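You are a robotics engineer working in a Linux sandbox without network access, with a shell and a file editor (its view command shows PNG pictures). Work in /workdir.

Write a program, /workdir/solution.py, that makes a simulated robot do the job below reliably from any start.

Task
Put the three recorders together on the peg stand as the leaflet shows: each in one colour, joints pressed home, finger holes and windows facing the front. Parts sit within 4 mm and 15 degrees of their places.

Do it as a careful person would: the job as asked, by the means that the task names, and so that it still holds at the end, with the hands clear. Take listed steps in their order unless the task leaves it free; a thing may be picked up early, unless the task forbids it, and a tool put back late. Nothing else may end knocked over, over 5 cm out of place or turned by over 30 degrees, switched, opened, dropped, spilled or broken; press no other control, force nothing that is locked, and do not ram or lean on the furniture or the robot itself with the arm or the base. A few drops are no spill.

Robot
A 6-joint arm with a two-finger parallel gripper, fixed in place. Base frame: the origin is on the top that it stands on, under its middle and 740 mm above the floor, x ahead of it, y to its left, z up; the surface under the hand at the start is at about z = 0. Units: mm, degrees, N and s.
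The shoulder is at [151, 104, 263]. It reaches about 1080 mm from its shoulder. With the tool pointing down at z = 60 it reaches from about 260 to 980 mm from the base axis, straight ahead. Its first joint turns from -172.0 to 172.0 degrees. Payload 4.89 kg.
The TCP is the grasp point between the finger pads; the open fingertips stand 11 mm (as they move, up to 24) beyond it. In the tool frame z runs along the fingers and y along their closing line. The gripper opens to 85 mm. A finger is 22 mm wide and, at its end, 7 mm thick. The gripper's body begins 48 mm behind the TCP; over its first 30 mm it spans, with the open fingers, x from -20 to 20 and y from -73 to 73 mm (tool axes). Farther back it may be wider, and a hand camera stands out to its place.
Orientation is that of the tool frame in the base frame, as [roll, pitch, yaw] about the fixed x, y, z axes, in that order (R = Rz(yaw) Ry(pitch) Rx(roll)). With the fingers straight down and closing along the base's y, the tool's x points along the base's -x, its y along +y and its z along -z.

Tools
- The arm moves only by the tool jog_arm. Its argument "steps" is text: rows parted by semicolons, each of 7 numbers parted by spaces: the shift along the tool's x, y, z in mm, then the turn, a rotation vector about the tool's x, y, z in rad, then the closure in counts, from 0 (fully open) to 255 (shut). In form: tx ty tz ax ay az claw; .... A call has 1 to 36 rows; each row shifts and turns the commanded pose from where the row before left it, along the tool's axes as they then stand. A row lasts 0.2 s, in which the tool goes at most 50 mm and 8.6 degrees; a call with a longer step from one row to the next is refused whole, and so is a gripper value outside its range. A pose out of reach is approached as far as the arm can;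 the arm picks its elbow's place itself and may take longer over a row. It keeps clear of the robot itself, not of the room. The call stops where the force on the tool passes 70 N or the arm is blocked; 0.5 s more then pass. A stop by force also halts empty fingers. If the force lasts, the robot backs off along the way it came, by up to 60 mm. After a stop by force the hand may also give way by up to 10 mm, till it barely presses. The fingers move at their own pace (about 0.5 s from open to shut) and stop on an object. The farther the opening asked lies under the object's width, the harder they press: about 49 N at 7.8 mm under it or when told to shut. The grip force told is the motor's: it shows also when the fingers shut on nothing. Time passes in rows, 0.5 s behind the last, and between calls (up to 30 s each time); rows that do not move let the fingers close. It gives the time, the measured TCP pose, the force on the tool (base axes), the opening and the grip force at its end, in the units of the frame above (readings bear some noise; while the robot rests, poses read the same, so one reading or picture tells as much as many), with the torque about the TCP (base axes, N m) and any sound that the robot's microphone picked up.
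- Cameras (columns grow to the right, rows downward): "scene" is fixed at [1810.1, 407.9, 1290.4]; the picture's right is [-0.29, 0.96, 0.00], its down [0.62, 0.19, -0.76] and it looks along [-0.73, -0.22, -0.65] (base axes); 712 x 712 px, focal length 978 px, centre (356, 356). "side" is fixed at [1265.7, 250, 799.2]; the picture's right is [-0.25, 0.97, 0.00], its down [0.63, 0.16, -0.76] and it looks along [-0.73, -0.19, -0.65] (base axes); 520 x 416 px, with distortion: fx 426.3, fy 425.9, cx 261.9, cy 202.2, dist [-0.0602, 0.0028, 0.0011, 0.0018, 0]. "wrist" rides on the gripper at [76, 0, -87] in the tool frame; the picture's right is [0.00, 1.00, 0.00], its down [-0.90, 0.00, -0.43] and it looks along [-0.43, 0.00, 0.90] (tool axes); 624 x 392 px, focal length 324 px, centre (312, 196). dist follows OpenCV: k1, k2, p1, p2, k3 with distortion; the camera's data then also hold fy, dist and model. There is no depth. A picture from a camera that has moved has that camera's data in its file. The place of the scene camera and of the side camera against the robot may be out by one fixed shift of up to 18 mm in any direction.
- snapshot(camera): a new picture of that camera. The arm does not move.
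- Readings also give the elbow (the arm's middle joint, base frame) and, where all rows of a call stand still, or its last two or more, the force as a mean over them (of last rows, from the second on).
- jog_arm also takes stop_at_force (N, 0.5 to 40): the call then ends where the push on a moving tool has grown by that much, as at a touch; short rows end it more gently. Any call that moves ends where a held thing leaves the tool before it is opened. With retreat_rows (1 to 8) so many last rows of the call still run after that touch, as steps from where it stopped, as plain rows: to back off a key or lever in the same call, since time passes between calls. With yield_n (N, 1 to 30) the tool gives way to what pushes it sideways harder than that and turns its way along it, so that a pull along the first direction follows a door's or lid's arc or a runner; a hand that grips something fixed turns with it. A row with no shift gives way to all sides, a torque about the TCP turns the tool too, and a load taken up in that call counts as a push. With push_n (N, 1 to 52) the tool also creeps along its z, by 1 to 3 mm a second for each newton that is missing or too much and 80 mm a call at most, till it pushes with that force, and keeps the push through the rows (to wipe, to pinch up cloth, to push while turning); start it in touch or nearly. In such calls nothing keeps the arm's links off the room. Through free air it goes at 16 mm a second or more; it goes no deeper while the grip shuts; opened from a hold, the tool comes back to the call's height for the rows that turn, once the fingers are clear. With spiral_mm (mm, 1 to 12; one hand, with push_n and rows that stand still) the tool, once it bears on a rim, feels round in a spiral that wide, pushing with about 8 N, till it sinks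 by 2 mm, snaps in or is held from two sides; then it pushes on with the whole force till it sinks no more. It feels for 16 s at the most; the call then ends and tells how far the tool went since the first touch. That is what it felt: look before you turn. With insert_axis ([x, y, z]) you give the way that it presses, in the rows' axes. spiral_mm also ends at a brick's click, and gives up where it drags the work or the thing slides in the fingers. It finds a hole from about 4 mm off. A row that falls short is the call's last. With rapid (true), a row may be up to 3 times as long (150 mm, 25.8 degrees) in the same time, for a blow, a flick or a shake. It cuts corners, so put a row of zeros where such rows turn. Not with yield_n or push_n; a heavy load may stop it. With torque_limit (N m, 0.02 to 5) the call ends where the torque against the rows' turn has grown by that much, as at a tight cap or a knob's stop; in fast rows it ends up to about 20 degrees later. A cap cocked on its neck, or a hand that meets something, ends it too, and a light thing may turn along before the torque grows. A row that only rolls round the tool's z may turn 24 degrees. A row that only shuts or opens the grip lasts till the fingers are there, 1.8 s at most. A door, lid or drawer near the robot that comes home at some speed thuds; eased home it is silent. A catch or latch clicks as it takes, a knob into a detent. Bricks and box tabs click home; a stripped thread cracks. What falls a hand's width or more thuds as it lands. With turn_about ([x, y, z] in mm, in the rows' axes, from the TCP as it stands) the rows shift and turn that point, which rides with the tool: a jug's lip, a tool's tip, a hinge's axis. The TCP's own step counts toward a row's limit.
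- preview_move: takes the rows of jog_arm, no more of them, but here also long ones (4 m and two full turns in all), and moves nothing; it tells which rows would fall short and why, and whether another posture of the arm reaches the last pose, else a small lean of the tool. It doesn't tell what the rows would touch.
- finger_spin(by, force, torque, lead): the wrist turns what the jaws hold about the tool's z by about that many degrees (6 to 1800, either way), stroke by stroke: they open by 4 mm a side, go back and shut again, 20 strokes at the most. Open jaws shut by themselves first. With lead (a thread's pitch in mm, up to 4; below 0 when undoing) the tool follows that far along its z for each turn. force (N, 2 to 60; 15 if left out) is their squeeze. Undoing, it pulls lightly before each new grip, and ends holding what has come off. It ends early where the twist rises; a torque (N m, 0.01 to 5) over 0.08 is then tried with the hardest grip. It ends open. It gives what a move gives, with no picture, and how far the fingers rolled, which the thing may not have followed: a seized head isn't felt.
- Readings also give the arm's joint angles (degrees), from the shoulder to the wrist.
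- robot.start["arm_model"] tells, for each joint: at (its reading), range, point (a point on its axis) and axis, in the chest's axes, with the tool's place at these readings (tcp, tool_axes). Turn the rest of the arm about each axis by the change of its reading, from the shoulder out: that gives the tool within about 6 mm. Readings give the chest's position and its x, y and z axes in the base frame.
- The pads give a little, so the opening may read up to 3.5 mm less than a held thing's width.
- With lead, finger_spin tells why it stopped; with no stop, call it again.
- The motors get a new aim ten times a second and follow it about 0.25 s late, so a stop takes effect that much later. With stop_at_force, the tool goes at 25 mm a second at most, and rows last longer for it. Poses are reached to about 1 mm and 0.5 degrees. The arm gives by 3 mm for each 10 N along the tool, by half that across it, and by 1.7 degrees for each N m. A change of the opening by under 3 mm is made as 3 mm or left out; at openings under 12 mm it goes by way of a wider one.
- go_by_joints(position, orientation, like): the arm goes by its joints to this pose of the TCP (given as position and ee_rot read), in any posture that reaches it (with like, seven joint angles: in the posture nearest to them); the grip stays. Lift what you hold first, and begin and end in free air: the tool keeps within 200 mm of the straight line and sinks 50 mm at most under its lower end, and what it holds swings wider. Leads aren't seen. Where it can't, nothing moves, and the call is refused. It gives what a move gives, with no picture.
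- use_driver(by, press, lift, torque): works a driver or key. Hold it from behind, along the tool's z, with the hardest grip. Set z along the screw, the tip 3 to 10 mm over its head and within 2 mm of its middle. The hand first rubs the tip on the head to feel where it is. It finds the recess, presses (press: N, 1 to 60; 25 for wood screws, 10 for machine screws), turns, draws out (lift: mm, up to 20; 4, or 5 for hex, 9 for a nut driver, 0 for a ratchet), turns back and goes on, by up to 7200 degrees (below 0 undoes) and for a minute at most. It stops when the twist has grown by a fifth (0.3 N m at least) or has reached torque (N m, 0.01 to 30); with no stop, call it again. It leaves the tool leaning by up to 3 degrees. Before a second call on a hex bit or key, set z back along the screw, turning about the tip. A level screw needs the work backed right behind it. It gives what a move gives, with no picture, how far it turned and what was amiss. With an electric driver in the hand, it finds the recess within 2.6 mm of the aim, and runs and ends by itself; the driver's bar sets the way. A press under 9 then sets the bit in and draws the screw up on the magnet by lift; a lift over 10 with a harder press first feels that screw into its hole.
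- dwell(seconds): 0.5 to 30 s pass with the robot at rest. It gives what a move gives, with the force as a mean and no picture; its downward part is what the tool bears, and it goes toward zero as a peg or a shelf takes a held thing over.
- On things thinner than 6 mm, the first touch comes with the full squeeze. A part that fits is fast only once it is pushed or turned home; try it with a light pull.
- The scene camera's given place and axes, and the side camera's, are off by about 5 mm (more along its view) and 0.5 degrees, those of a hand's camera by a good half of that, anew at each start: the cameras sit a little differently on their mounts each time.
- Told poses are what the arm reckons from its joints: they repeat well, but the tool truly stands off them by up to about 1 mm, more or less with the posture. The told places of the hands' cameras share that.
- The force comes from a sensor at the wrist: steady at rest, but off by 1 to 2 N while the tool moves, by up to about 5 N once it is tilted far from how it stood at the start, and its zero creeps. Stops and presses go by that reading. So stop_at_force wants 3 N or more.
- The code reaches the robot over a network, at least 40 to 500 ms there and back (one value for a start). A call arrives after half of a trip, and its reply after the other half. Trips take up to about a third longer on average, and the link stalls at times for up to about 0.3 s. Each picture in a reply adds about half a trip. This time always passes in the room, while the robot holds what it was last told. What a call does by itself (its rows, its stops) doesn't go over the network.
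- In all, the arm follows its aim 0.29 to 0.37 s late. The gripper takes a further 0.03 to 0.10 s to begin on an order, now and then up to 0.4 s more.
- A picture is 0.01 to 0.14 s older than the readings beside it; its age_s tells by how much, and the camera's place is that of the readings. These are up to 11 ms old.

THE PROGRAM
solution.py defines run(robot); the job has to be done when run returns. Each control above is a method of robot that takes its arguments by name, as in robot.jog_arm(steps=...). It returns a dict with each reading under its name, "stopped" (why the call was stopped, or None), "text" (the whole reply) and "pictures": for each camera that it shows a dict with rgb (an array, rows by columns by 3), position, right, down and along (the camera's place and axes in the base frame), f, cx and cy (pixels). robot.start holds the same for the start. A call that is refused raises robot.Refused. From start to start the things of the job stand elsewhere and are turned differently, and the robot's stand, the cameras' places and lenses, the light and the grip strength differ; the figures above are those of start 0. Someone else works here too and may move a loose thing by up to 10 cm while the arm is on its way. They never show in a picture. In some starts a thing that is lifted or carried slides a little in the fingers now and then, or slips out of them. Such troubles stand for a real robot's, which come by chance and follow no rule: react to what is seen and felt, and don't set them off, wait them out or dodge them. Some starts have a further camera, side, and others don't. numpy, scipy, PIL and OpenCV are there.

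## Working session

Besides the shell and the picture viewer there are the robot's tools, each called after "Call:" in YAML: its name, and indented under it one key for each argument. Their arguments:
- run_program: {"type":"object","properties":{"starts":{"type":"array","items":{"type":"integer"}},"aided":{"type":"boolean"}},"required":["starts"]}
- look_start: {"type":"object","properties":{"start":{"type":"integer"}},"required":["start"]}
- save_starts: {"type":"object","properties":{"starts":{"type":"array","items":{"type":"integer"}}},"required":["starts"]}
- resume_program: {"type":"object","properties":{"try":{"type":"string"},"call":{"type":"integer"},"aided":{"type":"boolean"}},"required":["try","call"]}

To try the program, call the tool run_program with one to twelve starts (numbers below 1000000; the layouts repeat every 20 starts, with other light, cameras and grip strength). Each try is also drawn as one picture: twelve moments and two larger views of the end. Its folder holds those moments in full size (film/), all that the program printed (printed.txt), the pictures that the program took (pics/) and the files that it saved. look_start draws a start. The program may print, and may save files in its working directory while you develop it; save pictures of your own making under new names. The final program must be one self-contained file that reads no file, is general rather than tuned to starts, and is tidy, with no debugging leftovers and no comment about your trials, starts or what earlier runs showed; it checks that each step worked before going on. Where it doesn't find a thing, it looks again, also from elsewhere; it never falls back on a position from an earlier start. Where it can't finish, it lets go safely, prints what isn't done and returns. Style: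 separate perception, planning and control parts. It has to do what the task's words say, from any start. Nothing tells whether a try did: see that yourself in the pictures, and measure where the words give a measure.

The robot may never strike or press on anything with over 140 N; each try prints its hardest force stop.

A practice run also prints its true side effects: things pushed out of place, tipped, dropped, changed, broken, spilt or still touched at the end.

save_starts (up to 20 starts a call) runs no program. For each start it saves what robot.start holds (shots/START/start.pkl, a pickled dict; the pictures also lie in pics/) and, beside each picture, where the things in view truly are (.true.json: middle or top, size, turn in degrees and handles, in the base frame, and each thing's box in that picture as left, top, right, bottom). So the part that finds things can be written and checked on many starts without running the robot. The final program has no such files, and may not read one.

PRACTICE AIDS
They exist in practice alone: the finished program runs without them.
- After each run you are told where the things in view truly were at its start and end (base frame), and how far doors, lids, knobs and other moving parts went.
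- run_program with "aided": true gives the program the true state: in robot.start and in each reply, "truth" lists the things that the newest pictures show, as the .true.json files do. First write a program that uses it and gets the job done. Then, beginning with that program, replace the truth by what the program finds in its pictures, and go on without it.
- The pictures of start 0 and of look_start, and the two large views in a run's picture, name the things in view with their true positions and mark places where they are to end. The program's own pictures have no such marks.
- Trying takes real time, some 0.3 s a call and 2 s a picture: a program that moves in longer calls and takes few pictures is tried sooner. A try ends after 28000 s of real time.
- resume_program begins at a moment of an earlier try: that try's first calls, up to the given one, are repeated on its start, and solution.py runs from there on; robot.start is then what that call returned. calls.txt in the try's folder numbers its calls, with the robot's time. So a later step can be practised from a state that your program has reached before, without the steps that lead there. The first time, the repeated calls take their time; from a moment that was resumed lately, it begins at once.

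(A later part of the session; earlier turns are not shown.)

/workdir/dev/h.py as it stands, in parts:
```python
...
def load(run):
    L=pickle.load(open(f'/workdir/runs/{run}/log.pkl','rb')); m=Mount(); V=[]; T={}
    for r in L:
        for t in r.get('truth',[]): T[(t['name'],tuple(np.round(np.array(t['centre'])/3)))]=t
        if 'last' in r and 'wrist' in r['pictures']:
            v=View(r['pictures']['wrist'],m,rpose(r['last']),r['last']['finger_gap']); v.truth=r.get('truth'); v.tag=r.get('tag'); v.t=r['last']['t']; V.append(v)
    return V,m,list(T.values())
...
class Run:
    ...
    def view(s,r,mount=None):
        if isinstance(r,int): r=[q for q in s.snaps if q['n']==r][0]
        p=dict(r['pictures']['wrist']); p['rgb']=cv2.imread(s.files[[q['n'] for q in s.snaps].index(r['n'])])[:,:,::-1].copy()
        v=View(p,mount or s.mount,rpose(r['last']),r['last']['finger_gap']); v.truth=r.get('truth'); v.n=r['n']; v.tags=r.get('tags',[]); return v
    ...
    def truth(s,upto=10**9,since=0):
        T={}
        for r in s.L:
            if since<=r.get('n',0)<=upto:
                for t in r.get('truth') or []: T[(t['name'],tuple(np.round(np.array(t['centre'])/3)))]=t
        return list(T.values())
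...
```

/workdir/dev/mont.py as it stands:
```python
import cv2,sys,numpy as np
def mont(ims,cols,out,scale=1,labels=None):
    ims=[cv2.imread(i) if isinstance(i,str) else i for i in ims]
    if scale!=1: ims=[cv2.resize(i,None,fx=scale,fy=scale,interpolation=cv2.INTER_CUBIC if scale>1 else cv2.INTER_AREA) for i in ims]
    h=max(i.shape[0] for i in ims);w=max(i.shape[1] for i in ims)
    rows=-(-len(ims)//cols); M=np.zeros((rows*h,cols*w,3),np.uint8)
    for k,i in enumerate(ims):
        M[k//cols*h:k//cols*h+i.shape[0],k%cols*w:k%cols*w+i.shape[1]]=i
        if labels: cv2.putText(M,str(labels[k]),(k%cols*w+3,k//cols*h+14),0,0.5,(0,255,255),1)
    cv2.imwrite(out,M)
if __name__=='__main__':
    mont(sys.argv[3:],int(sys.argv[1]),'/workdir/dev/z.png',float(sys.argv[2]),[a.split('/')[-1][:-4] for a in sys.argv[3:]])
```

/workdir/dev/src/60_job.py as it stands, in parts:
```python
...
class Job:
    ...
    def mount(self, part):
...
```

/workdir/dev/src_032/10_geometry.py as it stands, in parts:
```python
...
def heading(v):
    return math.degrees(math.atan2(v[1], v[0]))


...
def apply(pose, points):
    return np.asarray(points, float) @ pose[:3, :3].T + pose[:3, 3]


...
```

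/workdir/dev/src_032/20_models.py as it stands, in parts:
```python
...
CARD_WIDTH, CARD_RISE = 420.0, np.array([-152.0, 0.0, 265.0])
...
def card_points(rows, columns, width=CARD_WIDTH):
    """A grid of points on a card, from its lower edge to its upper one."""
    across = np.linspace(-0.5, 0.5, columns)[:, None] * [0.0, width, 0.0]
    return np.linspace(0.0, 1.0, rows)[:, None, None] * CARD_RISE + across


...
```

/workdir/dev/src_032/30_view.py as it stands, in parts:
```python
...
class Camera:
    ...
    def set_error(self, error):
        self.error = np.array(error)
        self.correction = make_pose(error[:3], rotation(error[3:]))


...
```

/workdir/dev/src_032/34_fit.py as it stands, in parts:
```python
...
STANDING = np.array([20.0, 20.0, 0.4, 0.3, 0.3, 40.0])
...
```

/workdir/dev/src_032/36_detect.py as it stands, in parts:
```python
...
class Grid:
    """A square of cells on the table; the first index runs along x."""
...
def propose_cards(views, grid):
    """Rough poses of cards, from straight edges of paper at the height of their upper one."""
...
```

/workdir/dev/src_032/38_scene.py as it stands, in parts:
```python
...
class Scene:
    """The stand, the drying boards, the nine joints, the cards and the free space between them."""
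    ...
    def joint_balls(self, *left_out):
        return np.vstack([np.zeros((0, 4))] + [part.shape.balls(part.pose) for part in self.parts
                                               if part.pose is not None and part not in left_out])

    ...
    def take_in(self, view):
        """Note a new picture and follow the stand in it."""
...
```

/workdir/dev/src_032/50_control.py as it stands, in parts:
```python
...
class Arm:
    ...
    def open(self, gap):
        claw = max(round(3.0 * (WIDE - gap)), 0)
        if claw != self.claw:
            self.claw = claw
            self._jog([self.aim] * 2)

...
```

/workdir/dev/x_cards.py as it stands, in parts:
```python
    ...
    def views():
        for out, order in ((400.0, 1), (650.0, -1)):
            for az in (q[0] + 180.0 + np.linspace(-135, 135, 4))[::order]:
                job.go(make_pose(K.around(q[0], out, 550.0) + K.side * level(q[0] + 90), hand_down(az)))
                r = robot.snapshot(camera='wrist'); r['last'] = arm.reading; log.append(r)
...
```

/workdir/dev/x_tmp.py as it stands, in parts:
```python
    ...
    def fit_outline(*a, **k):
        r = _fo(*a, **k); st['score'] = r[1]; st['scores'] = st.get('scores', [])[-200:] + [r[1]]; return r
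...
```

View /workdir/dev/o.png

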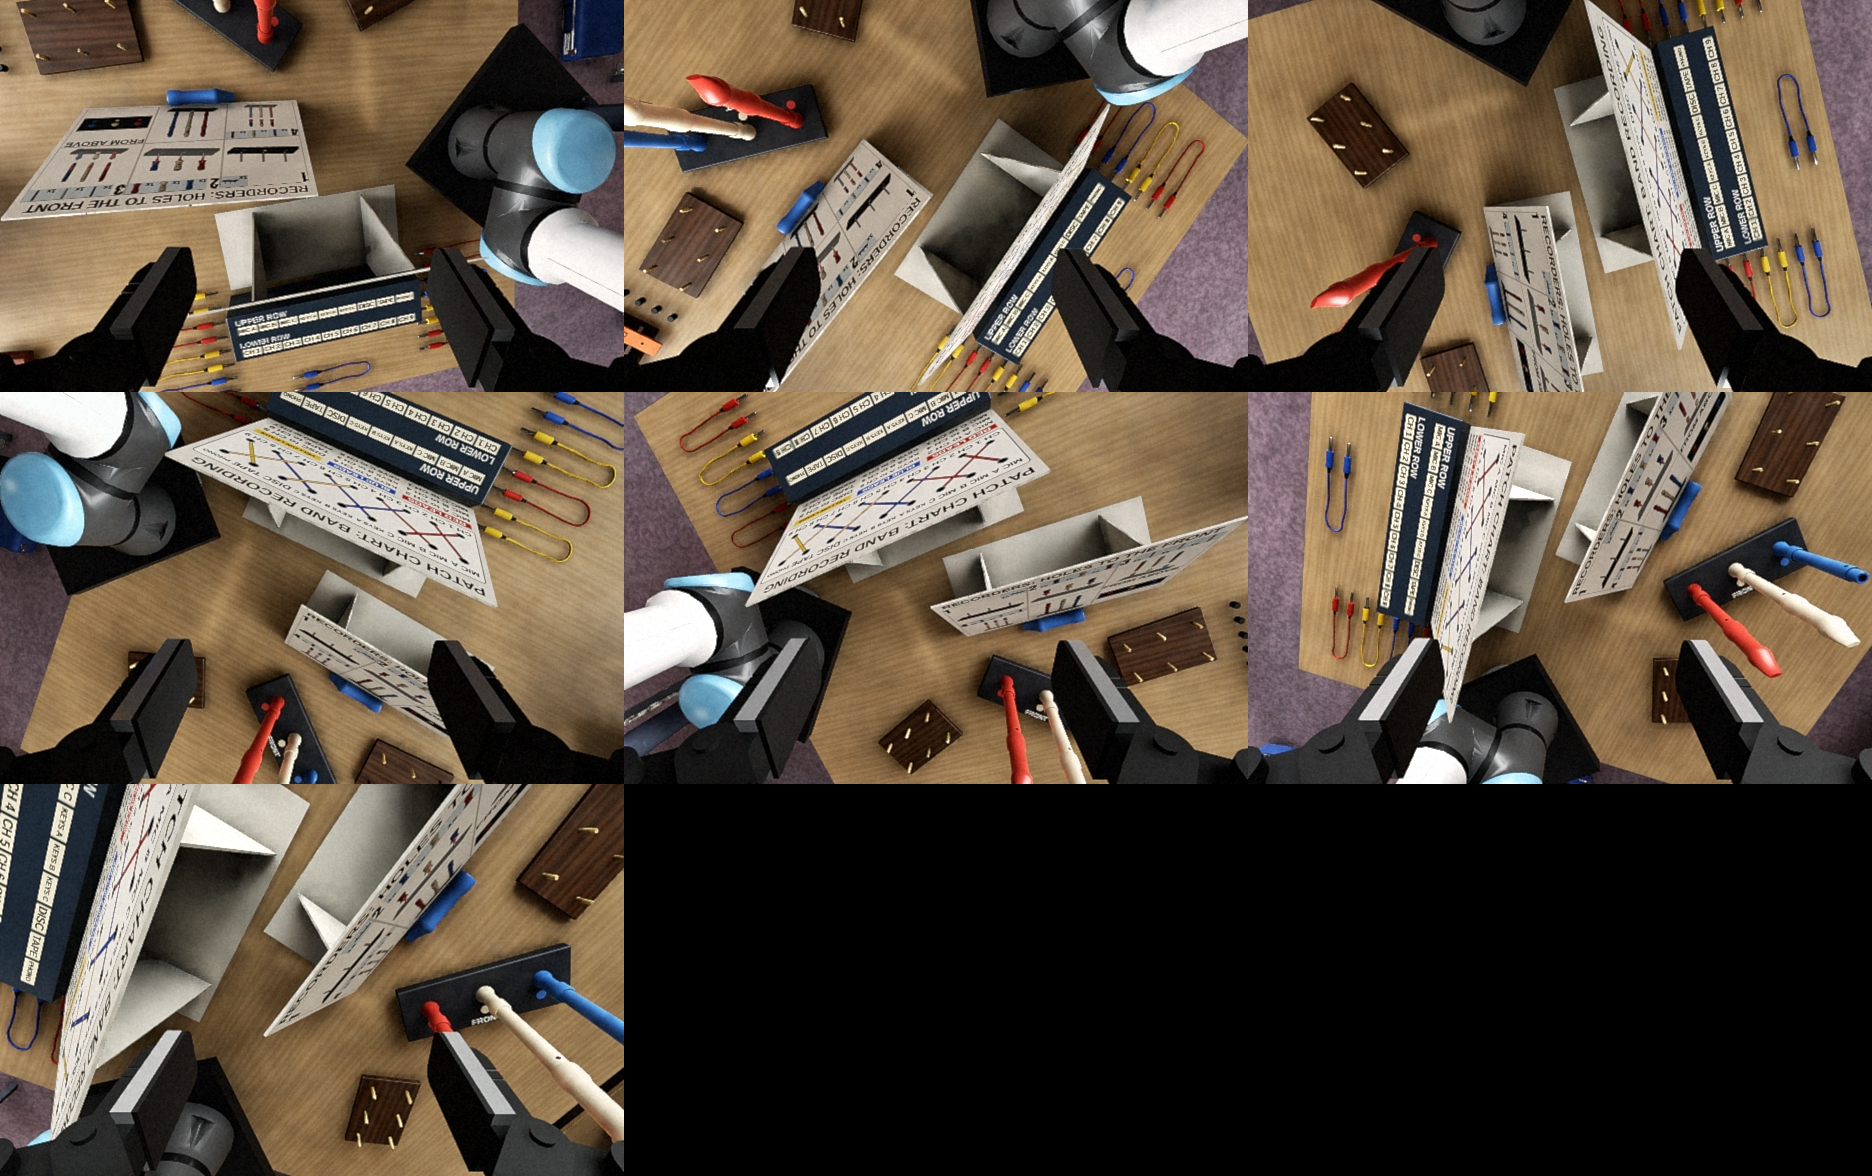

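```bash
cd /workdir && export OMP_NUM_THREADS=1 OPENBLAS_NUM_THREADS=1 && cat dev/src/30_view.py dev/src/32_stand.py; cat > dev/a.py <<'E'
from h import *
for name,upto in (('035_start1012',17),('034_start903',16)):
    R=Run(name)
    allf=sorted(glob.glob(R.dir+'/pics/*_wrist.png'),key=lambda f:int(f.split('/')[-1].split('_')[0]))
    print(name,len(allf),len(R.snaps))
    if not allf: continue
    R.files=allf[len(allf)-len(R.snaps):]
    S=Scene()
    for r in [r for r in R.snaps if r['n']<=upto]:
        v=R.view(r,S.camera); S.take_in(v); print(r['n'],v.dots,S.camera.error,getattr(S.camera,'balance',None), v.tint['paper'].mean())
    g=list(propose_cards(S.views,Grid(R.K.shoulder,900.,6.)))
    for q in g:
        p,s=fit_outline(card_points(2, 2), "paper", q, S.views, STANDING, reaches=(16, 8, 4, 3), others=S.joint_balls())
        print(q[:3,3],heading(q[:3,0]),'->',p[:3,3],heading(p[:3,0]),s)
    if name[2]=='5': mont([np.uint8(255*np.dstack([v.tint['paper']]*3)) for v in S.views]+[v.rgb[...,::-1] for v in S.views[:5]],3,'/workdir/dev/o.png',0.7)
E
cd dev && python a.py
```

```text
# ======================================================================================
# Perception
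# ======================================================================================


def ramp(value, zero, one):
    return np.clip((value - zero) / (one - zero), 0.0, 1.0)


def sample(image, pixels, outside=0.0):
    """Bilinear samples of an image at an array of (column, row) places."""
    flat = np.asarray(pixels, np.float32).reshape(-1, 2)
    padded = np.zeros((-(-max(len(flat), 1) // 256) * 256, 2), np.float32)
    padded[:len(flat)] = flat
    values = cv2.remap(image, padded.reshape(-1, 256, 2), None, cv2.INTER_LINEAR,
                       borderMode=cv2.BORDER_CONSTANT, borderValue=(outside,) * 4)
    values = values.reshape((-1,) + image.shape[2:])[:len(flat)]
    return values.reshape(np.shape(pixels)[:-1] + image.shape[2:])


def fill_hull(mask, pixels, value=1):
    hull = cv2.convexHull(np.round(np.clip(pixels, -4000, 4000) * 8).astype(np.int32))
    cv2.fillConvexPoly(mask, hull, value, shift=3)


def chroma(rgb):
    """Log ratios red to green and green to blue, and the brightness."""
    logs = np.log(np.asarray(rgb, np.float32) + 4.0)
    return logs[..., 0] - logs[..., 1], logs[..., 1] - logs[..., 2], np.max(rgb, -1)


def colour_maps(rgb):
    """For each colour, how well each pixel suits it (0 to 1). Ivory also lets pale wood pass."""
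    a, b, light = chroma(cv2.GaussianBlur(rgb.astype(np.float32), (0, 0), 0.7))
    return {
        "red": ramp(a - 0.6 * np.abs(b), 0.37, 0.58) * ramp(light, 15, 35),
        "blue": ramp(-a - b, 0.18, 0.45) * ramp(-a, 0.02, 0.16) * ramp(-b, -0.05, 0.08)
        * ramp(light, 15, 35),
        "ivory": ramp(np.abs(a - 0.5 * b), 0.17, 0.1) * ramp(b, -0.12, -0.04) * ramp(b, 0.7, 0.55)
        * ramp(light, 40, 65),
        "brown": ramp(a - 0.6 * b, 0.03, 0.09) * ramp(a - 0.6 * b, 0.75, 0.55) * ramp(b, 0.0, 0.08)
        * ramp(light, 140, 110),
        "paper": ramp(b - np.percentile(b, 80), -0.1, -0.17) * ramp(np.abs(a - 0.08), 0.3, 0.2)
        * ramp(light, 55, 80),
    }


class Camera:
    """What is learnt of the wrist camera: its colour cast, and how it sits off its told place."""

    def __init__(self):
        self.error = np.zeros(6)  # a shift and a turn, in its own axes
        self.correction = np.eye(4)
        self.wood = [np.tile(WOOD, (50, 1))]  # samples of the table top from all its pictures

    def balance(self, rgb):
        """The picture with such gains that the table top gets its plain colour."""
        patches = cv2.resize(rgb, (40, 25), interpolation=cv2.INTER_AREA).reshape(-1, 3)
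        a, b, light = chroma(patches)
        wooden = (np.abs(a - 0.6 * b) < 0.13) & (np.abs(b - 0.4) < 0.25) & (light > 60)
        self.wood.append(patches[wooden])
        return cv2.transform(rgb, np.diag(WOOD / np.median(np.vstack(self.wood), 0)))

    def set_error(self, error):
        self.error = np.array(error)
        self.correction = make_pose(error[:3], rotation(error[3:]))


class View:
    """One picture of the wrist camera, with the pose and opening of the hand that took it."""

    def __init__(self, picture, camera, tool, gap):
        self.rgb = camera.balance(np.ascontiguousarray(picture["rgb"], np.uint8))
        self.camera, self.tool, self.gap = camera, tool, gap
        self.told = make_pose(picture["position"], np.column_stack(
            [picture["right"], picture["down"], picture["along"]]))
        self.focal = float(picture["f"])
        self.centre = np.array([picture["cx"], picture["cy"]]) - 0.5
        self.open = np.zeros(self.rgb.shape[:2], np.uint8)
        self.open[2:-2, 2:-2] = 1
        for low, high in hand_boxes(gap)[:8]:
            grow = np.array([3.0, 2.5, 3.0])
            fill_hull(self.open, self.project(apply(tool, box_corners(low - grow, high + grow))), 0)
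        self.tint = colour_maps(self.rgb)
        self.dots = 0  # how many of the stand's dots it shows

    @property
    def pose(self):
        return self.told @ self.camera.correction

    @property
    def position(self):
        return self.pose[:3, 3]

    def project(self, points):
        pose = self.pose
        local = (np.asarray(points) - pose[:3, 3]) @ pose[:3, :3]
        return self.centre + self.focal * local[..., :2] / np.maximum(local[..., 2:], 5.0)

    def on_level(self, pixels, height):
        """Where the rays through these pixels meet a level plane."""
        pose = self.pose
        rays = ((np.asarray(pixels) - self.centre) / self.focal) @ pose[:3, :2].T + pose[:3, 2]
        return pose[:3, 3] + rays * (height - pose[2, 3]) / np.minimum(rays[..., 2:], -0.05)

    def shows(self, points):
        """Which of the points are in the picture and not behind the fingers."""
        return sample(self.open, self.project(points)) > 0


# ---- The stand, by its three coloured dots ----


def dot_place(colour):
    return np.array([DOT_X, PEG_PITCH * (COLOURS.index(colour) - 1), STAND_SIZE[2]])


def stand_pose(values):
    return make_pose([values[0], values[1], 0.0], rotation(values[2] * UP))


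def measure_dot(view, guess):
    """Colour and centre (pixels) of a round dot on a dark ground near this point, or None."""
    x, y = np.meshgrid(*[np.arange(-13.0, 13.1, 0.5)] * 2)
    offsets, radius = np.stack([x, y, 0.0 * x], -1), np.hypot(x, y)
    core, ring = radius < DOT_RADIUS - 2.5, (radius > DOT_RADIUS + 2.5) & (radius < 13.0)
    centre = guess
    for _ in range(3):
        if not view.shows(centre + offsets[ring]).all():
            return None
        patch = sample(view.rgb, view.project(centre + offsets)).astype(float)
        paint, ground = np.median(patch[core], 0), np.median(patch[ring], 0)
        if paint.max() < ground.max() + 30.0:
            return None
        share = ramp((patch - ground) @ (paint - ground) / np.sum((paint - ground) ** 2), 0.3, 0.7)
        share *= radius < 13.0
        centre = centre + np.tensordot(share, offsets, 2) / share.sum()
    size = math.sqrt(share.sum() * 0.25 / math.pi)
    if abs(size - DOT_RADIUS) > 1.0 or np.abs(share - (radius < size)).sum() > 0.14 * share.sum():
        return None
    a, b, _ = chroma(paint)
    if chroma(ground)[0] > 0.2:
        return None
    return "red" if a > 0.35 else "blue" if a + b < -0.3 else "ivory", view.project(centre)


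def find_dots(view):
    """All dots of the stand's kind that the picture shows: (colour, pixel) pairs."""
    light, dots = view.rgb.max(2), []
    for threshold in (70, 100, 135, 175):
        _, _, stats, centres = cv2.connectedComponentsWithStats((light > threshold) * view.open)
        places = view.on_level(centres[1:], STAND_SIZE[2])
        rays = places - view.position
        expected = (math.pi * (DOT_RADIUS * view.focal) ** 2 * np.abs(rays[:, 2])
                    / np.abs(rays @ view.pose[:3, 2]) ** 3)
        for i in np.flatnonzero(np.abs(np.log(stats[1:, cv2.CC_STAT_AREA] / expected)) < 0.45):
            if expected[i] > 20 and all(np.hypot(*(centres[i + 1] - p)) > 4 for _, p in dots):
                dot = measure_dot(view, places[i])
                if dot:
                    dots.append(dot)
    return dots


def dots_of(stand, view, dots, tolerance):
    """Those of the dots that lie where a stand with this pose has them."""
    return [(colour, pixel) for colour, pixel in dots if np.linalg.norm(
        view.on_level(pixel, STAND_SIZE[2]) - apply(stand, dot_place(colour))) < tolerance]


def stand_from_dots(view, dots):
    """The stand's pose if at least two of its dots are rightly spaced, else None."""
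    best, most = None, 0
    for (first, p), (second, q) in itertools.permutations(dots, 2):
        span = dot_place(second)[1] - dot_place(first)[1]
        a, b = view.on_level(np.array([p, q]), STAND_SIZE[2])
        if span > 0 and abs(np.linalg.norm(b - a) / span - 1.0) < 0.04:
            axes = rotation((heading(b - a) - 90.0) * UP)
            stand = make_pose((a + b - axes @ (dot_place(first) + dot_place(second))) / 2, axes)
            count = len(dots_of(stand, view, dots, 6.0))
            if count > most:
                best, most = stand, count
    return best


class StandTracker:
    """Follows the stand, and calibrates the wrist camera from all the sightings of its dots."""

    def __init__(self, camera):
        self.camera = camera
        self.stays = []  # for each place where the stand has stood: its values and sightings
        self.rumours = []  # poses far from the known one, and from where each was seen
        self.pose = None

    def update(self, view):
        """Take in a picture; tells how many of the stand's dots it shows."""
        found = find_dots(view)
        settled = sum(len(sightings) for _, sightings in self.stays) >= 5
        dots = [] if self.pose is None else dots_of(self.pose, view, found, 2.5 if settled else 16.0)
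        seen = stand_from_dots(view, found)
        if (seen is not None and len(dots_of(seen, view, found, 6.0)) > len(dots)
                and self._believe(seen, view)):
            dots = dots_of(seen, view, found, 6.0)
            self.stays.append((np.array([*seen[:2, 3], heading(seen[:3, 0])]), []))
        if dots:
            self.stays[-1][1].append((view.told, np.array([dot_place(c) for c, _ in dots]),
                                      np.array([(p - view.centre) / view.focal for _, p in dots])))
            self._adjust()
        return len(dots)

    def _believe(self, seen, view):
        """The leaflet shows dots too, so a far jump counts only when seen from two places."""
        if self.pose is None or np.all(np.less(separation(seen, self.pose), (130.0, 45.0))):
            return True
        agreed = any(separation(seen, pose)[0] < 16.0 and np.linalg.norm(view.position - eye) > 60.0
                     for pose, eye in self.rumours)
        self.rumours.append((seen, view.position))
        if agreed:
            self.stays, self.rumours = [stay for stay in self.stays if len(stay[1]) > 1], []
        return agreed

    def _adjust(self):
        def misfit(values):
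            correction = make_pose(values[:3], rotation(values[3:6]))
            errors = [values[:7] / [3.0, 3.0, 3.0, 0.4, 0.4, 0.4, 0.6]]
            for (_, sightings), place in zip(self.stays, values[7:].reshape(-1, 3)):
                stand = shifted(stand_pose(place), values[6] * UP)
                for told, points, rays in sightings:
                    local = apply(invert(told @ correction) @ stand, points)
                    errors.append((local[:, :2] - rays * local[:, 2:]).ravel() / 0.35)
            return np.concatenate(errors)

        first = np.concatenate([self.camera.error, [0.0]] + [values for values, _ in self.stays])
        best = least_squares(misfit, first, loss="soft_l1", f_scale=2.0, max_nfev=12).x
        self.camera.set_error(best[:6])
        for (values, _), place in zip(self.stays, best[7:].reshape(-1, 3)):
            values[:] = place
        self.pose = stand_pose(self.stays[-1][0])


035_start1012 88 88
5 0 [0. 0. 0. 0. 0. 0.] <bound method Camera.balance of <h.Camera object at 0x7f0ba5a10a50>> 0.26388887
7 0 [0. 0. 0. 0. 0. 0.] <bound method Camera.balance of <h.Camera object at 0x7f0ba5a10a50>> 0.2860165
9 0 [0. 0. 0. 0. 0. 0.] <bound method Camera.balance of <h.Camera object at 0x7f0ba5a10a50>> 0.30372468
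11 0 [0. 0. 0. 0. 0. 0.] <bound method Camera.balance of <h.Camera object at 0x7f0ba5a10a50>> 0.26903337
13 0 [0. 0. 0. 0. 0. 0.] <bound method Camera.balance of <h.Camera object at 0x7f0ba5a10a50>> 0.30235526
15 0 [0. 0. 0. 0. 0. 0.] <bound method Camera.balance of <h.Camera object at 0x7f0ba5a10a50>> 0.31931418
17 0 [0. 0. 0. 0. 0. 0.] <bound method Camera.balance of <h.Camera object at 0x7f0ba5a10a50>> 0.34615558
[202.28 373.48   0.  ] 130.0 -> [211.65 383.38  -0.01] 127.58952567802305 0.0860594739168233
[573.87 288.45   0.  ] -50.00000000000001 -> [574.89 287.59  -0.19] -51.186192167724144 0.4568204613251061
[282.08 309.89   0.  ] -40.00000000000002 -> [278.12 314.12  -0.07] -40.80117912668238 0.16650529281729232
[108.55 480.07   0.  ] 136.0 -> [109.63 488.17   0.1 ] 134.80946362249585 0.3202847683613695
[115.14 489.33   0.  ] 134.0 -> [109.65 487.32   0.09] 134.13450929568992 0.3418449004462212
[180.06 371.07   0.  ] 102.0 -> [184.17 375.09   0.02] 101.47756234015992 0.11918046484058042
[-250.7   -31.28    0.  ] -78.0 -> [-267.51  -33.44    0.01] -75.60678103137987 0.08786297391326542
[ 72.06 347.07   0.  ] 102.0 -> [ 70.41 347.66   0.01] 102.76966697968895 0.08657085735955514
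[-251.1   -32.41    0.  ] -78.0 -> [-267.34  -34.24    0.01] -75.65580834921217 0.08497738145398295
[-298.17  -26.23    0.  ] 136.0 -> [-297.04  -12.31    0.01] 132.54863992275475 0.09409213126377611
[-289.51   18.      0.  ] 126.0 -> [-280.16   17.1     0.  ] 127.18248656675989 0.09803726219608179
[299.82 341.52   0.  ] -146.00000000000003 -> [295.58 345.91   0.02] -146.5210899331158 0.07526069795471253
[335.82 287.52   0.  ] -146.00000000000003 -> [336.74 284.81   0.02] -145.97259995991476 0.05338931469575583
[363.49 430.74   0.  ] 59.99999999999999 -> [368.5  429.54   0.03] 59.26067947881897 0.09698380535815224
[130.8  459.33  76.  ] 134.0 -> [131.93 460.4   75.85] 134.15644656187942 0.43743029342449086
[267.87 286.92  76.  ] -44.00000000000002 -> [263.55 289.37  75.96] -45.408012545533694 0.19452039530051635
[264.06 285.82  76.  ] -46.00000000000001 -> [262.88 289.28  75.98] -45.62753658192828 0.17188666972105437
[-142.74  145.18   76.  ] 142.0 -> [-132.12  148.72   76.  ] 145.02037107590354 0.1777769119546744
[-279.15  208.74   76.  ] 119.99999999999999 -> [-289.03  197.49   76.  ] 120.27659308527173 0.12596954887902548
[-127.15  -54.54   76.  ] -59.99999999999999 -> [-123.28  -53.85   76.01] -61.32011503022034 0.05228907524194428
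[-226.2    85.23   76.  ] 126.0 -> [-217.51   89.51   76.  ] 126.56680474593124 0.09717690331818249
[-129.74  166.12   76.  ] 142.0 -> [-126.44  159.42   76.01] 144.43165174613316 0.17688691305728554
[280.91 453.59  76.  ] 106.0 -> [280.72 456.77  76.09] 104.79601947661783 0.11900892363184679
[335.82 287.52  76.  ] -146.00000000000003 -> [334.28 285.71  76.06] -145.85252415895135 0.07571858737054861
[-103.05   75.17   76.  ] -134.0 -> [-97.68  74.87  76.  ] -134.0780000735805 0.11265015786957575
034_start903 136 135
4 0 [0. 0. 0. 0. 0. 0.] <bound method Camera.balance of <h.Camera object at 0x7f0ba5c91f30>> 0.40651757
6 0 [0. 0. 0. 0. 0. 0.] <bound method Camera.balance of <h.Camera object at 0x7f0ba5c91f30>> 0.372624
8 0 [0. 0. 0. 0. 0. 0.] <bound method Camera.balance of <h.Camera object at 0x7f0ba5c91f30>> 0.44276488
10 0 [0. 0. 0. 0. 0. 0.] <bound method Camera.balance of <h.Camera object at 0x7f0ba5c91f30>> 0.342581
12 0 [0. 0. 0. 0. 0. 0.] <bound method Camera.balance of <h.Camera object at 0x7f0ba5c91f30>> 0.35950947
14 2 [ 0.18 -0.28  1.27 -0.04  0.19  0.05] <bound method Camera.balance of <h.Camera object at 0x7f0ba5c91f30>> 0.3543314
16 2 [-0.3  -0.42  2.14 -0.04 -0.19  0.7 ] <bound method Camera.balance of <h.Camera object at 0x7f0ba5c91f30>> 0.34856585
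[358.57 418.26   0.  ] 134.0 -> [372.83 420.39  -0.  ] 130.37658233387367 0.14812474158253786
[328.74 362.61   0.  ] 4.0 -> [329.95 355.22   0.  ] 6.768901266383052 0.0945294037681318
[ 20.6  411.23   0.  ] -176.00000000000003 -> [  7.81 411.57   0.  ] -169.13957961831431 0.05969148479107384
[390.22 441.32   0.  ] 132.0 -> [388.48 439.56   0.  ] 130.81359339889374 0.14949157136421315
[313.37 367.26   0.  ] 20.0 -> [306.11 375.65   0.01] 19.74665902246882 0.1030658611906444
[-172.8    78.45    0.  ] 62.0 -> [-160.59   75.03   -0.01] 62.535287644167084 0.09206835013946808
[ -63.87 -323.76    0.  ] -118.00000000000001 -> [ -65.43 -320.83    0.01] -119.38137093047456 0.12059061698698746
[ 13.85 358.89   0.  ] 50.0 -> [ 12.03 359.89   0.  ] 49.67378977826112 0.12563887017738354
[-142.1 -343.9    0. ] -90.00000000000001 -> [-143.71 -340.84   -0.  ] -90.22891494401173 0.20936678150386193
[370.28 291.37   0.  ] 12.0 -> [376.05 291.78   0.  ] 11.750782378042768 0.08124104403908515
[277.26 312.32  76.  ] 34.00000000000001 -> [268.66 317.41  76.  ] 33.34813412966495 0.10729339897195059
[329.59 272.49  76.  ] 10.0 -> [332.61 276.68  76.  ] 11.341747386862464 0.07296102481341667
[ 26.74 239.4   76.  ] -170.0 -> [ 26.3  237.85  75.99] -169.99699483738138 0.07724319726084199
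[298.98 303.19  76.  ] 28.0 -> [288.4  317.75  76.01] 28.575735835661295 0.09082558998823657
[464.78 275.64  76.  ] 142.0 -> [467.87 260.8   75.99] 138.17697429008757 0.13349947343541582
[348.68 293.63  76.  ] 140.0 -> [347.57 296.15  75.99] 138.60918325181407 0.13324223636370702
[-107.03 -301.04   76.  ] -120.00000000000004 -> [-110.8  -295.14   76.  ] -120.8247178958319 0.1377414645741707
```

```bash
cd /workdir && export OMP_NUM_THREADS=1 OPENBLAS_NUM_THREADS=1 && for r in runs/03*; do echo -n "$r:$(ls $r/pics 2>/dev/null | wc -l) "; done; echo; nproc; cat dev/b_cards.py | head -50; cat dev/x_ov.py; cat > dev/a.py <<'E'
from h import *
R=Run('034_start903')
S=Scene()
for r in [r for r in R.snaps if r['n']<=16]:
    v=R.view(r,S.camera); S.take_in(v)
print([ (t['name'],t['centre'],t['yaw']) for t in R.truth(40) if 'leaflet' in t['name'] or 'chart' in t['name']])
mont([v.rgb[...,::-1] for v in S.views]+[S.views[0].rgb*0]+[np.uint8(255*np.dstack([v.tint['paper']]*3)) for v in S.views],4,'/workdir/dev/o.png',0.7)
E
cd dev && python a.py
```

```text
runs/030_start408:0 runs/030_start413:0 runs/030_start516:0 runs/030_start801:0 runs/030_start804:0 runs/030_start805:0 runs/030_start810:0 runs/030_start812:0 runs/031_start413:0 runs/031_start415:0 runs/031_start437:0 runs/031_start452:0 runs/031_start462:0 runs/031_start801:0 runs/031_start803:0 runs/031_start809:0 runs/032_start1000:0 runs/032_start1001:0 runs/032_start1002:0 runs/032_start1003:0 runs/032_start1004:0 runs/032_start1005:0 runs/032_start1006:0 runs/032_start1007:0 runs/032_start1008:0 runs/032_start1009:0 runs/032_start1010:0 runs/032_start1011:0 runs/033_start1012:0 runs/033_start1013:0 runs/033_start1014:0 runs/033_start1015:0 runs/033_start1016:0 runs/033_start1017:0 runs/033_start1018:0 runs/033_start1019:0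 runs/033_start250148:0 runs/033_start611193:0 runs/033_start73522:0 runs/033_start948307:0 runs/034_start901:188 runs/034_start903:276 runs/034_start904:208 runs/034_start907:338 runs/034_start910:232 runs/034_start912:288 runs/035_start1012:176 
1
import pickle,sys,numpy as np
for r in sys.argv[1:]:
    L=pickle.load(open(r+'/log.pkl','rb')); last={}; lo=99; print('==',r); first={}
    for e in L:
        q=e.get('joint angles') or (e.get('last') or {}).get('joint angles')
        if q: lo=min(lo,q[0])
        for t in e.get('truth') or []:
            if 'joint' in t['name'] or 'stand' in t['name'] or 'yaw' not in t: continue
            c=np.array(t['centre']); k=[k for k in last if k[0]==t['name'] and np.linalg.norm(last[k][0]-c)<(150 if t['size'][0]>150 else 12)]
            if not k: k=(t['name'],len(last)); last[k]=first[k]=(c,t['yaw']); continue
            k=min(k,key=lambda k:np.linalg.norm(last[k][0]-c))
            if np.linalg.norm(last[k][0]-c)>2.5:
                print(' ',e.get('n'),t['name'],c-first[k][0],f"{np.linalg.norm(c-first[k][0]):.0f}mm yaw{t['yaw']-first[k][1]:.0f} tilt{t['tilt']} q1 {q[0]:.0f} q2 {q[1]:.0f} lowest {lo:.0f}"); last[k]=(c,t['yaw'])


def run(robot):
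    job = Job(robot); job.overview(); print(' ' * 600)
[('leaflet', [395.0, 401.0, 133.0], 52.0)]
```

View /workdir/dev/o.png

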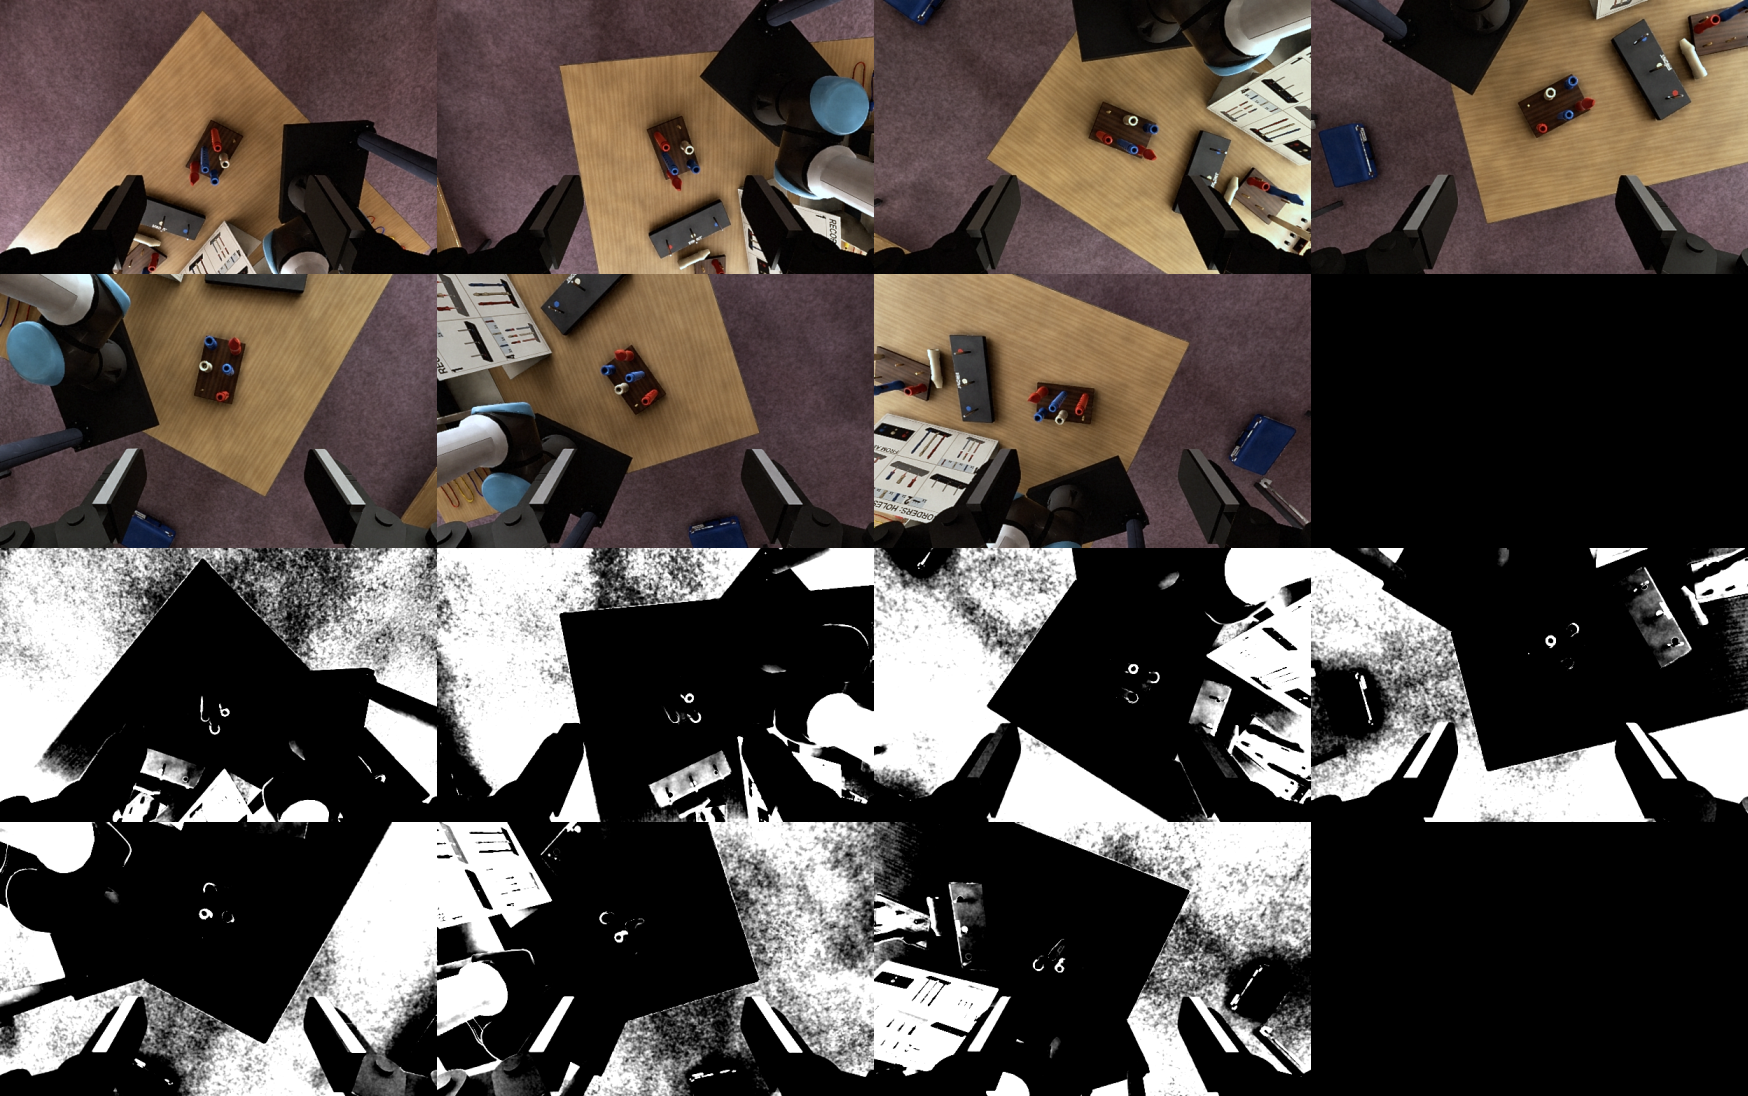

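```bash
cd /workdir && export OMP_NUM_THREADS=1 OPENBLAS_NUM_THREADS=1 && cat > dev/a.py <<'E'
import glob,pickle,re,collections,os
P=collections.defaultdict(dict)
for f in glob.glob('/workdir/shots/*/start.pkl'):
    n=int(f.split('/')[-2]); P[n%20][n]=pickle.load(open(f,'rb'))['joint angles'][0]
for f in glob.glob('/workdir/runs/*/log.pkl'):
    n=int(f.split('/')[-2].split('start')[1])
    if n in P[n%20]: continue
    try:
        L=pickle.load(open(f,'rb'))
        if L[0]['t']==0: P[n%20][n]=L[0]['joint angles'][0]
    except Exception as e: pass
for k in sorted(P): print(k,{n:round(v) for n,v in sorted(P[k].items())})
E
python dev/a.py; sed -n 1,110p dev/src/34_fit.py
```

```text
0 {0: -41, 20: 1, 100: -20, 400: -27}
1 {1: -52, 21: -103, 101: -45, 401: -50, 801: -113, 901: -70}
2 {2: -70, 22: -54, 102: -37, 462: -19, 702: -96}
3 {3: -13, 23: -32, 103: -15, 403: 35, 803: 16, 903: -59}
4 {4: -36, 24: -50, 104: -80, 304: -102, 804: -113, 904: -97}
5 {5: -17, 25: -54, 105: -37, 405: -4, 805: -50}
6 {6: 18, 26: 27, 106: 8, 406: 32}
7 {7: 25, 27: 25, 107: 28, 907: 25}
8 {8: 22, 28: 24, 108: -50, 408: 14}
9 {9: 29, 29: 29, 109: 29, 809: 6}
10 {10: -96, 30: -34, 110: -85, 410: -28, 810: -34, 910: -109}
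11 {11: -21, 31: -21, 111: -34, 411: -59}
12 {12: 19, 112: 26, 452: 28, 812: 28, 912: 28}
13 {13: 30, 33: 24, 113: 30, 413: 30}
14 {14: -34, 114: -50, 214: 5}
15 {15: -56, 35: -90, 115: -109, 415: -43}
16 {16: -99, 36: -94, 116: -26, 516: -114}
17 {17: -20, 117: -50, 217: -44, 437: 15, 517: -22}
18 {18: -43, 118: -41, 318: -8, 518: -46}
19 {19: 23, 39: 23, 59: 21, 119: 23}
# ---- Poses of things, by fitting their outlines ----

# How far a fit may leave its first guess: shifts and turns along the axes of a given frame.
STANDING = np.array([20.0, 20.0, 0.4, 0.3, 0.3, 40.0])
LYING = np.array([2.0, 20.0, 20.0, 15.0, 3.0, 40.0])
TIPPED = np.array([20.0, 20.0, 20.0, 15.0, 15.0, 40.0])
SEATED = np.array([0.3, 0.3, 0.3, 0.3, 0.3, 10.0])
RAISED = np.array([0.5, 0.5, 6.0, 0.3, 0.3, 10.0])
LEANING = np.array([4.0, 4.0, 0.3, 1.0, 1.0, 10.0])
UNMOVED = np.array([0.08, 0.15, 0.08, 0.03, 0.03, 0.1])
OFF_CENTRE = np.array([0.5, 0.3, 0.08, 0.03, 0.03, 0.1])
SLID = np.array([0.2, 0.15, 0.6, 0.03, 0.1, 0.1])
SWUNG = np.array([0.5, 0.15, 2.0, 0.03, 2.0, 0.1])


def outline(rings, pose, view, count):
    """Points of a model on its outline in a picture, and the outline's outward normals."""
    flat = view.project(apply(pose, rings)).astype(np.float32)
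    starts, ends, hulls = [], [], []
    for i in range(len(rings) - 1):
        corners = cv2.convexHull(flat[i:i + 2].reshape(-1, 2), returnPoints=False).ravel()
        starts.append(corners + i * rings.shape[1])
        ends.append(np.concatenate([starts[-1][1:], starts[-1][:1]]))
        hulls.append(len(corners))
    starts, ends = np.concatenate(starts), np.concatenate(ends)
    flat, points = flat.reshape(-1, 2), rings.reshape(-1, 3)
    sides = flat[ends] - flat[starts]
    lengths = np.maximum(np.hypot(*sides.T), 1e-6)
    normals = sides[:, ::-1] * np.float32([1, -1]) / lengths[:, None]
    run = np.cumsum(lengths)
    marks = np.arange(0.0, run[-1] - 1e-3, max(1.5, 2 * np.ptp(flat, axis=0).sum() / count))
    side = np.searchsorted(run, marks)
    back = ((run[side] - marks) / lengths[side])[:, None]
    places = points[ends[side]] * (1 - back) + points[starts[side]] * back
    pixels = view.project(apply(pose, places)).astype(np.float32)
    beyond = pixels @ normals.T - np.sum(normals * flat[starts], 1)
    outer = np.maximum.reduceat(beyond, np.cumsum([0] + hulls[:-1]), axis=1).min(1) > -0.03
    keep = outer & (sample(view.open, pixels) > 0)
    return places[keep], normals[side][keep].astype(float)


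def find_edges(view, colour, pixels, normals, reach, scale):
    """For each outline point: the way along its normal to the likeliest edge, and its weight."""
    reach = max(2, round(reach * scale))
    steps = np.arange(-reach - 3.0, reach + 3.1, 0.5)
    places = pixels[:, None] + steps[:, None] * normals[:, None]
    shade = 20.0 * np.sqrt(sample(view.rgb, places).astype(np.float32) + 8.0)
    suits = sample(view.tint[colour], places)
    clear = ndimage.minimum_filter1d(sample(view.open, places), 7, axis=1)
    change = np.linalg.norm(ndimage.gaussian_filter1d(shade, 1.2, axis=1, order=1), axis=2)
    peak = change >= ndimage.maximum_filter1d(change, 7, axis=1)
    doubt = 0.3 if colour == "ivory" else 0.8
    weight = (peak * clear * change ** 2 / (change ** 2 + 12.0))[:, 6:-6]
    inside = (suits[:, :-12] + suits[:, 2:-10]) / 2
    if scale > 1.2:  # from near, the rim shows gloss rather than the thing's own colour
        deeper = sample(view.tint[colour], places[:, 6:-6] - 2.8 * scale * normals[:, None])
        inside = np.maximum(inside, 0.7 * deeper)
    weight = weight * inside * (1.0 - doubt * np.minimum(suits[:, 10:-2], suits[:, 12:]))
    best = np.argmax(weight * np.exp(-0.8 * (steps[6:-6] / reach) ** 2), 1)
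    rows = np.arange(len(pixels))
    before, at, after = (change[rows, best + k] for k in (5, 6, 7))
    fine = 0.25 * (after - before) / np.maximum(2 * at - before - after, 1e-3)
    return steps[best + 6] + np.clip(fine, -0.25, 0.25), weight[rows, best]


def hidden(points, eye, balls):
    """Which points lie behind one of the balls (rows of x, y, z, radius), seen from the eye."""
    if balls is None or not len(balls):
        return np.zeros(len(points), bool)
    rays, centres = points - eye, balls[:, :3] - eye
    along = unit(rays) @ centres.T
    covered = np.sum(centres ** 2, 1) - along ** 2 < (balls[:, 3] + 1.5) ** 2
    return np.any(covered & (along > 0) & (along < np.linalg.norm(rays, axis=1)[:, None]), 1)


def fit_outline(rings, colour, guess, views, freedom, frame=None, reaches=(8, 4, 2.5, 1.5),
                others=None):
    """The pose near the guess whose outline suits the pictures best, and a score from 0 to 1."""
    if frame is None:
        frame = make_pose(apply(guess, rings.reshape(-1, 3).mean(0) * UP), guess[:3, :3])
    freedom = np.append(freedom, 0.5)  # by so many pixels blur may swell the outline
    model, values, pose, score = invert(frame) @ guess, np.zeros(7), guess, 0.0
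    for reach in reaches:
        slopes, gaps, weights = [], [], []
        for view in views:
            camera = view.pose
            depth = (apply(pose, rings[:, 0]) - camera[:3, 3]) @ camera[:3, 2]
            if depth.min() < 30.0:
                continue
            points, normals = outline(rings, pose, view, 150)
            points = apply(pose, points)
            shown = ~hidden(points, camera[:3, 3], others)
            points, normals = points[shown], normals[shown]
            if len(points) < 15:
                continue
            scale = view.focal / depth.mean()
            gap, weight = find_edges(view, colour, view.project(points), normals, reach, scale)
            local = apply(invert(camera), points)
            pull = np.column_stack([normals, -np.sum(normals * local[:, :2], 1) / local[:, 2]])
            pull = (pull * view.focal / local[:, 2:]) @ camera[:3, :3].T @ frame[:3, :3]
            arm = apply(invert(frame), points) - values[:3]
            noise = math.hypot(0.6, 0.35 * scale)
            swell = np.ones((len(points), 1))
            slopes.append(np.hstack([pull, np.radians(np.cross(arm, pull)), swell]) / noise)
            gaps.append(gap / noise)
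            weights.append(weight)
        if not slopes:
            return guess, 0.0
        slope, gap, weight = np.vstack(slopes), np.concatenate(gaps), np.concatenate(weights)
        step = np.zeros(7)
```

```bash
cd /workdir && export OMP_NUM_THREADS=1 OPENBLAS_NUM_THREADS=1 && sed -n 110,125p dev/src/34_fit.py; sed -n '/^CARD/,/^$/p;/^def card/,/^$/p;/^class Card/,/^class [^C]/p' dev/src/20_models.py | head -60; cat > dev/b_card3.py <<'E'
from h import *
def tcards(R):
    out=[]
    for t in R.truth(60):
        if t['name'] in('leaflet',) or 'chart' in t['name']: out.append(t)
    return out
def bench(name,calibrated=False,reaches=(16,8,4,3)):
    R=Run(name)
    allf=sorted(glob.glob(R.dir+'/pics/*_wrist.png'),key=lambda f:int(f.split('/')[-1].split('_')[0]))
    R.files=allf[len(allf)-len(R.snaps):]
    S=Scene()
    for r in R.snaps[:7]: S.take_in(R.view(r,S.camera))
    if calibrated: S.camera.set_error(R.mount.error)
    fits=[fit_outline(card_points(2, 2), "paper", q, S.views, STANDING, reaches=reaches) for q in propose_cards(S.views,Grid(R.K.shoulder,900.,6.))]
    kept=[]
    for p,s in sorted(fits,key=lambda f:-f[1]):
        if all(np.linalg.norm(apply(p-q,CARD_RISE/2))>150 for q,_ in kept): kept.append((p,s))
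    print(name,'dots',sum(v.dots for v in S.views),S.camera.error,[f"{p[0,3]:.0f},{p[1,3]:.0f},{p[2,3]:.0f},{heading(p[:3,0]):.0f}:{s:.2f}" for p,s in kept[:4]])
if __name__=='__main__':
    for n in sys.argv[2:]:
        for c in sys.argv[1]: bench(n,c=='1')
E
cd dev; python b_card3.py 01 035_start1012 034_start907 034_start912 034_start901 034_start904 034_start910 034_start903
```

```text
        step = np.zeros(7)
        for width in np.geomspace(1.5 * reach, max(1.0, reach / 4), 5):
            trust = 0.3 * weight / (1.0 + ((gap - slope @ step) / width) ** 2) ** 2
            step = np.linalg.solve(slope.T @ (slope * trust[:, None]) + np.diag(freedom ** -2.0),
                                   slope.T @ (trust * gap) - values / freedom ** 2)
        values += step
        pose = frame @ make_pose(values[:3], rotation(values[3:6])) @ model
        score = np.mean(ramp(weight, 0.1, 0.4) * ramp(np.abs(gap - slope @ step), 2.6, 1.4))
    return pose, float(score)


FRONT_ANGLES = np.arange(0.0, 360.0, 2.0)


def front_evidence(shape, pose, view, others=None):
    """For each turn about the bore: how dark the joint's marks then look, and how much shows."""
CARD_WIDTH, CARD_RISE = 420.0, np.array([-152.0, 0.0, 265.0])
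CARD_LIFTS = (0.0, 76.0)  # that edge rests on the table or is raised on a foot
WIDE, AJAR = 85.0, 46.0  # openings of the gripper: for looking, and for reaching round a joint
CAMERA = np.array([76.0, 0.0, -87.0])  # the wrist camera's place in the tool's frame
PINCH_DEPTH = 42.0  # how far the hand goes in to pinch a card, from where it is clear of it
PALM = 48.0      # how far the gripper's body lies behind the TCP
CEILING = 360.0  # nothing on the table is taller

class Card:
    pose: np.ndarray
    home: np.ndarray = None  # where it belongs, while it has been moved out of the arm's way

    def __str__(self):
        return "card beside the robot"

    @property
    def astray(self):
        return self.home is not None and separation(self.pose, self.home)[0] > 10.0


@dataclass
class Hold:
def card_points(rows, columns, width=CARD_WIDTH):
    """A grid of points on a card, from its lower edge to its upper one."""
    across = np.linspace(-0.5, 0.5, columns)[:, None] * [0.0, width, 0.0]
    return np.linspace(0.0, 1.0, rows)[:, None, None] * CARD_RISE + across

def card_rim(pose):
    """Small balls along the sides and the upper edge of a card."""
    points = card_points(31, 29)
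    rim = apply(pose, np.vstack([points[:, 0], points[-1], points[:, -1]]))
    return np.pad(rim, ((0, 0), (0, 1)), constant_values=1.5)

035_start1012 dots 0 [0. 0. 0. 0. 0. 0.] ['575,288,-0,-51:0.46', '132,460,76,134:0.44', '-132,149,76,145:0.18', '-289,197,76,120:0.13']
035_start1012 dots 0 [-0.9  0.5  5.9 -0.3  0.4 -0.4] ['128,454,76,135:0.88', '575,290,0,-50:0.84', '-126,157,76,145:0.19', '-345,178,76,114:0.16']
034_start907 dots 10 [ 1.55  0.72 -3.93  0.03 -0.19 -0.02] ['125,454,76,135:0.82', '543,253,0,-42:0.81', '-300,-24,0,-79:0.10', '354,180,-0,-75:0.10']
034_start907 dots 10 [ 1.3  1.6 -3.9  0.1 -0.2 -0.1] ['543,254,0,-42:0.82', '125,453,76,135:0.82', '-107,122,76,155:0.12', '352,180,-0,-75:0.11']
034_start912 dots 5 [-0.48 -0.16  3.57 -0.44  0.27  0.01] ['124,457,76,135:0.88', '575,292,0,-51:0.82', '-355,286,76,-135:0.27', '-345,149,0,108:0.14']
034_start912 dots 5 [-1.  -0.   6.2 -0.4  0.3 -0.1] ['124,456,76,135:0.88', '575,293,0,-50:0.82', '-353,285,76,-135:0.27', '-412,125,0,105:0.09']
034_start901 dots 13 [ 3.14 -1.88 -1.11 -0.16  0.11 -0.04] ['241,-377,0,-1:0.96', '-291,-483,0,-177:0.19', '-32,-446,76,-179:0.15', '79,353,-0,38:0.11']
034_start901 dots 13 [ 3.6 -1.5 -1.2 -0.1  0.1  0.3] ['240,-376,0,-1:0.95', '-294,-497,0,-175:0.15', '71,-482,-0,-1:0.13', '95,338,-0,38:0.10']
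034_start904 dots 12 [ 1.55  0.61 -1.07  0.11  0.06 -0.03] ['297,-498,0,0:0.83', '-133,-491,76,-180:0.82', '243,207,76,18:0.15', '101,-368,76,-180:0.13']
034_start904 dots 12 [ 2.1  1.3 -1.7  0.2  0.   0.1] ['-133,-490,76,180:0.83', '296,-498,0,0:0.82', '208,325,-0,17:0.14', '263,194,76,10:0.10']
034_start910 dots 8 [ 2.18 -0.91  5.82  0.02  0.24  0.04] ['279,-389,1,2:0.89', '-136,-491,76,180:0.63', '161,-269,76,27:0.12', '206,328,-0,16:0.09']
034_start910 dots 8 [ 3.8 -2.3  8.1 -0.   0.1 -0. ] ['280,-389,-0,2:0.89', '-135,-491,76,180:0.81', '167,-269,76,28:0.11', '208,321,0,17:0.10']
034_start903 dots 4 [-0.3  -0.42  2.14 -0.04 -0.19  0.7 ] ['-144,-341,-0,-90:0.21', '388,440,0,131:0.15', '468,261,76,138:0.13', '12,360,0,50:0.13']
034_start903 dots 4 [-3.  -0.2  2.   0.  -0.  -0.2] ['-141,-349,-0,-89:0.20', '362,419,-0,131:0.15', '457,260,76,139:0.14', '289,373,-0,22:0.12']
```

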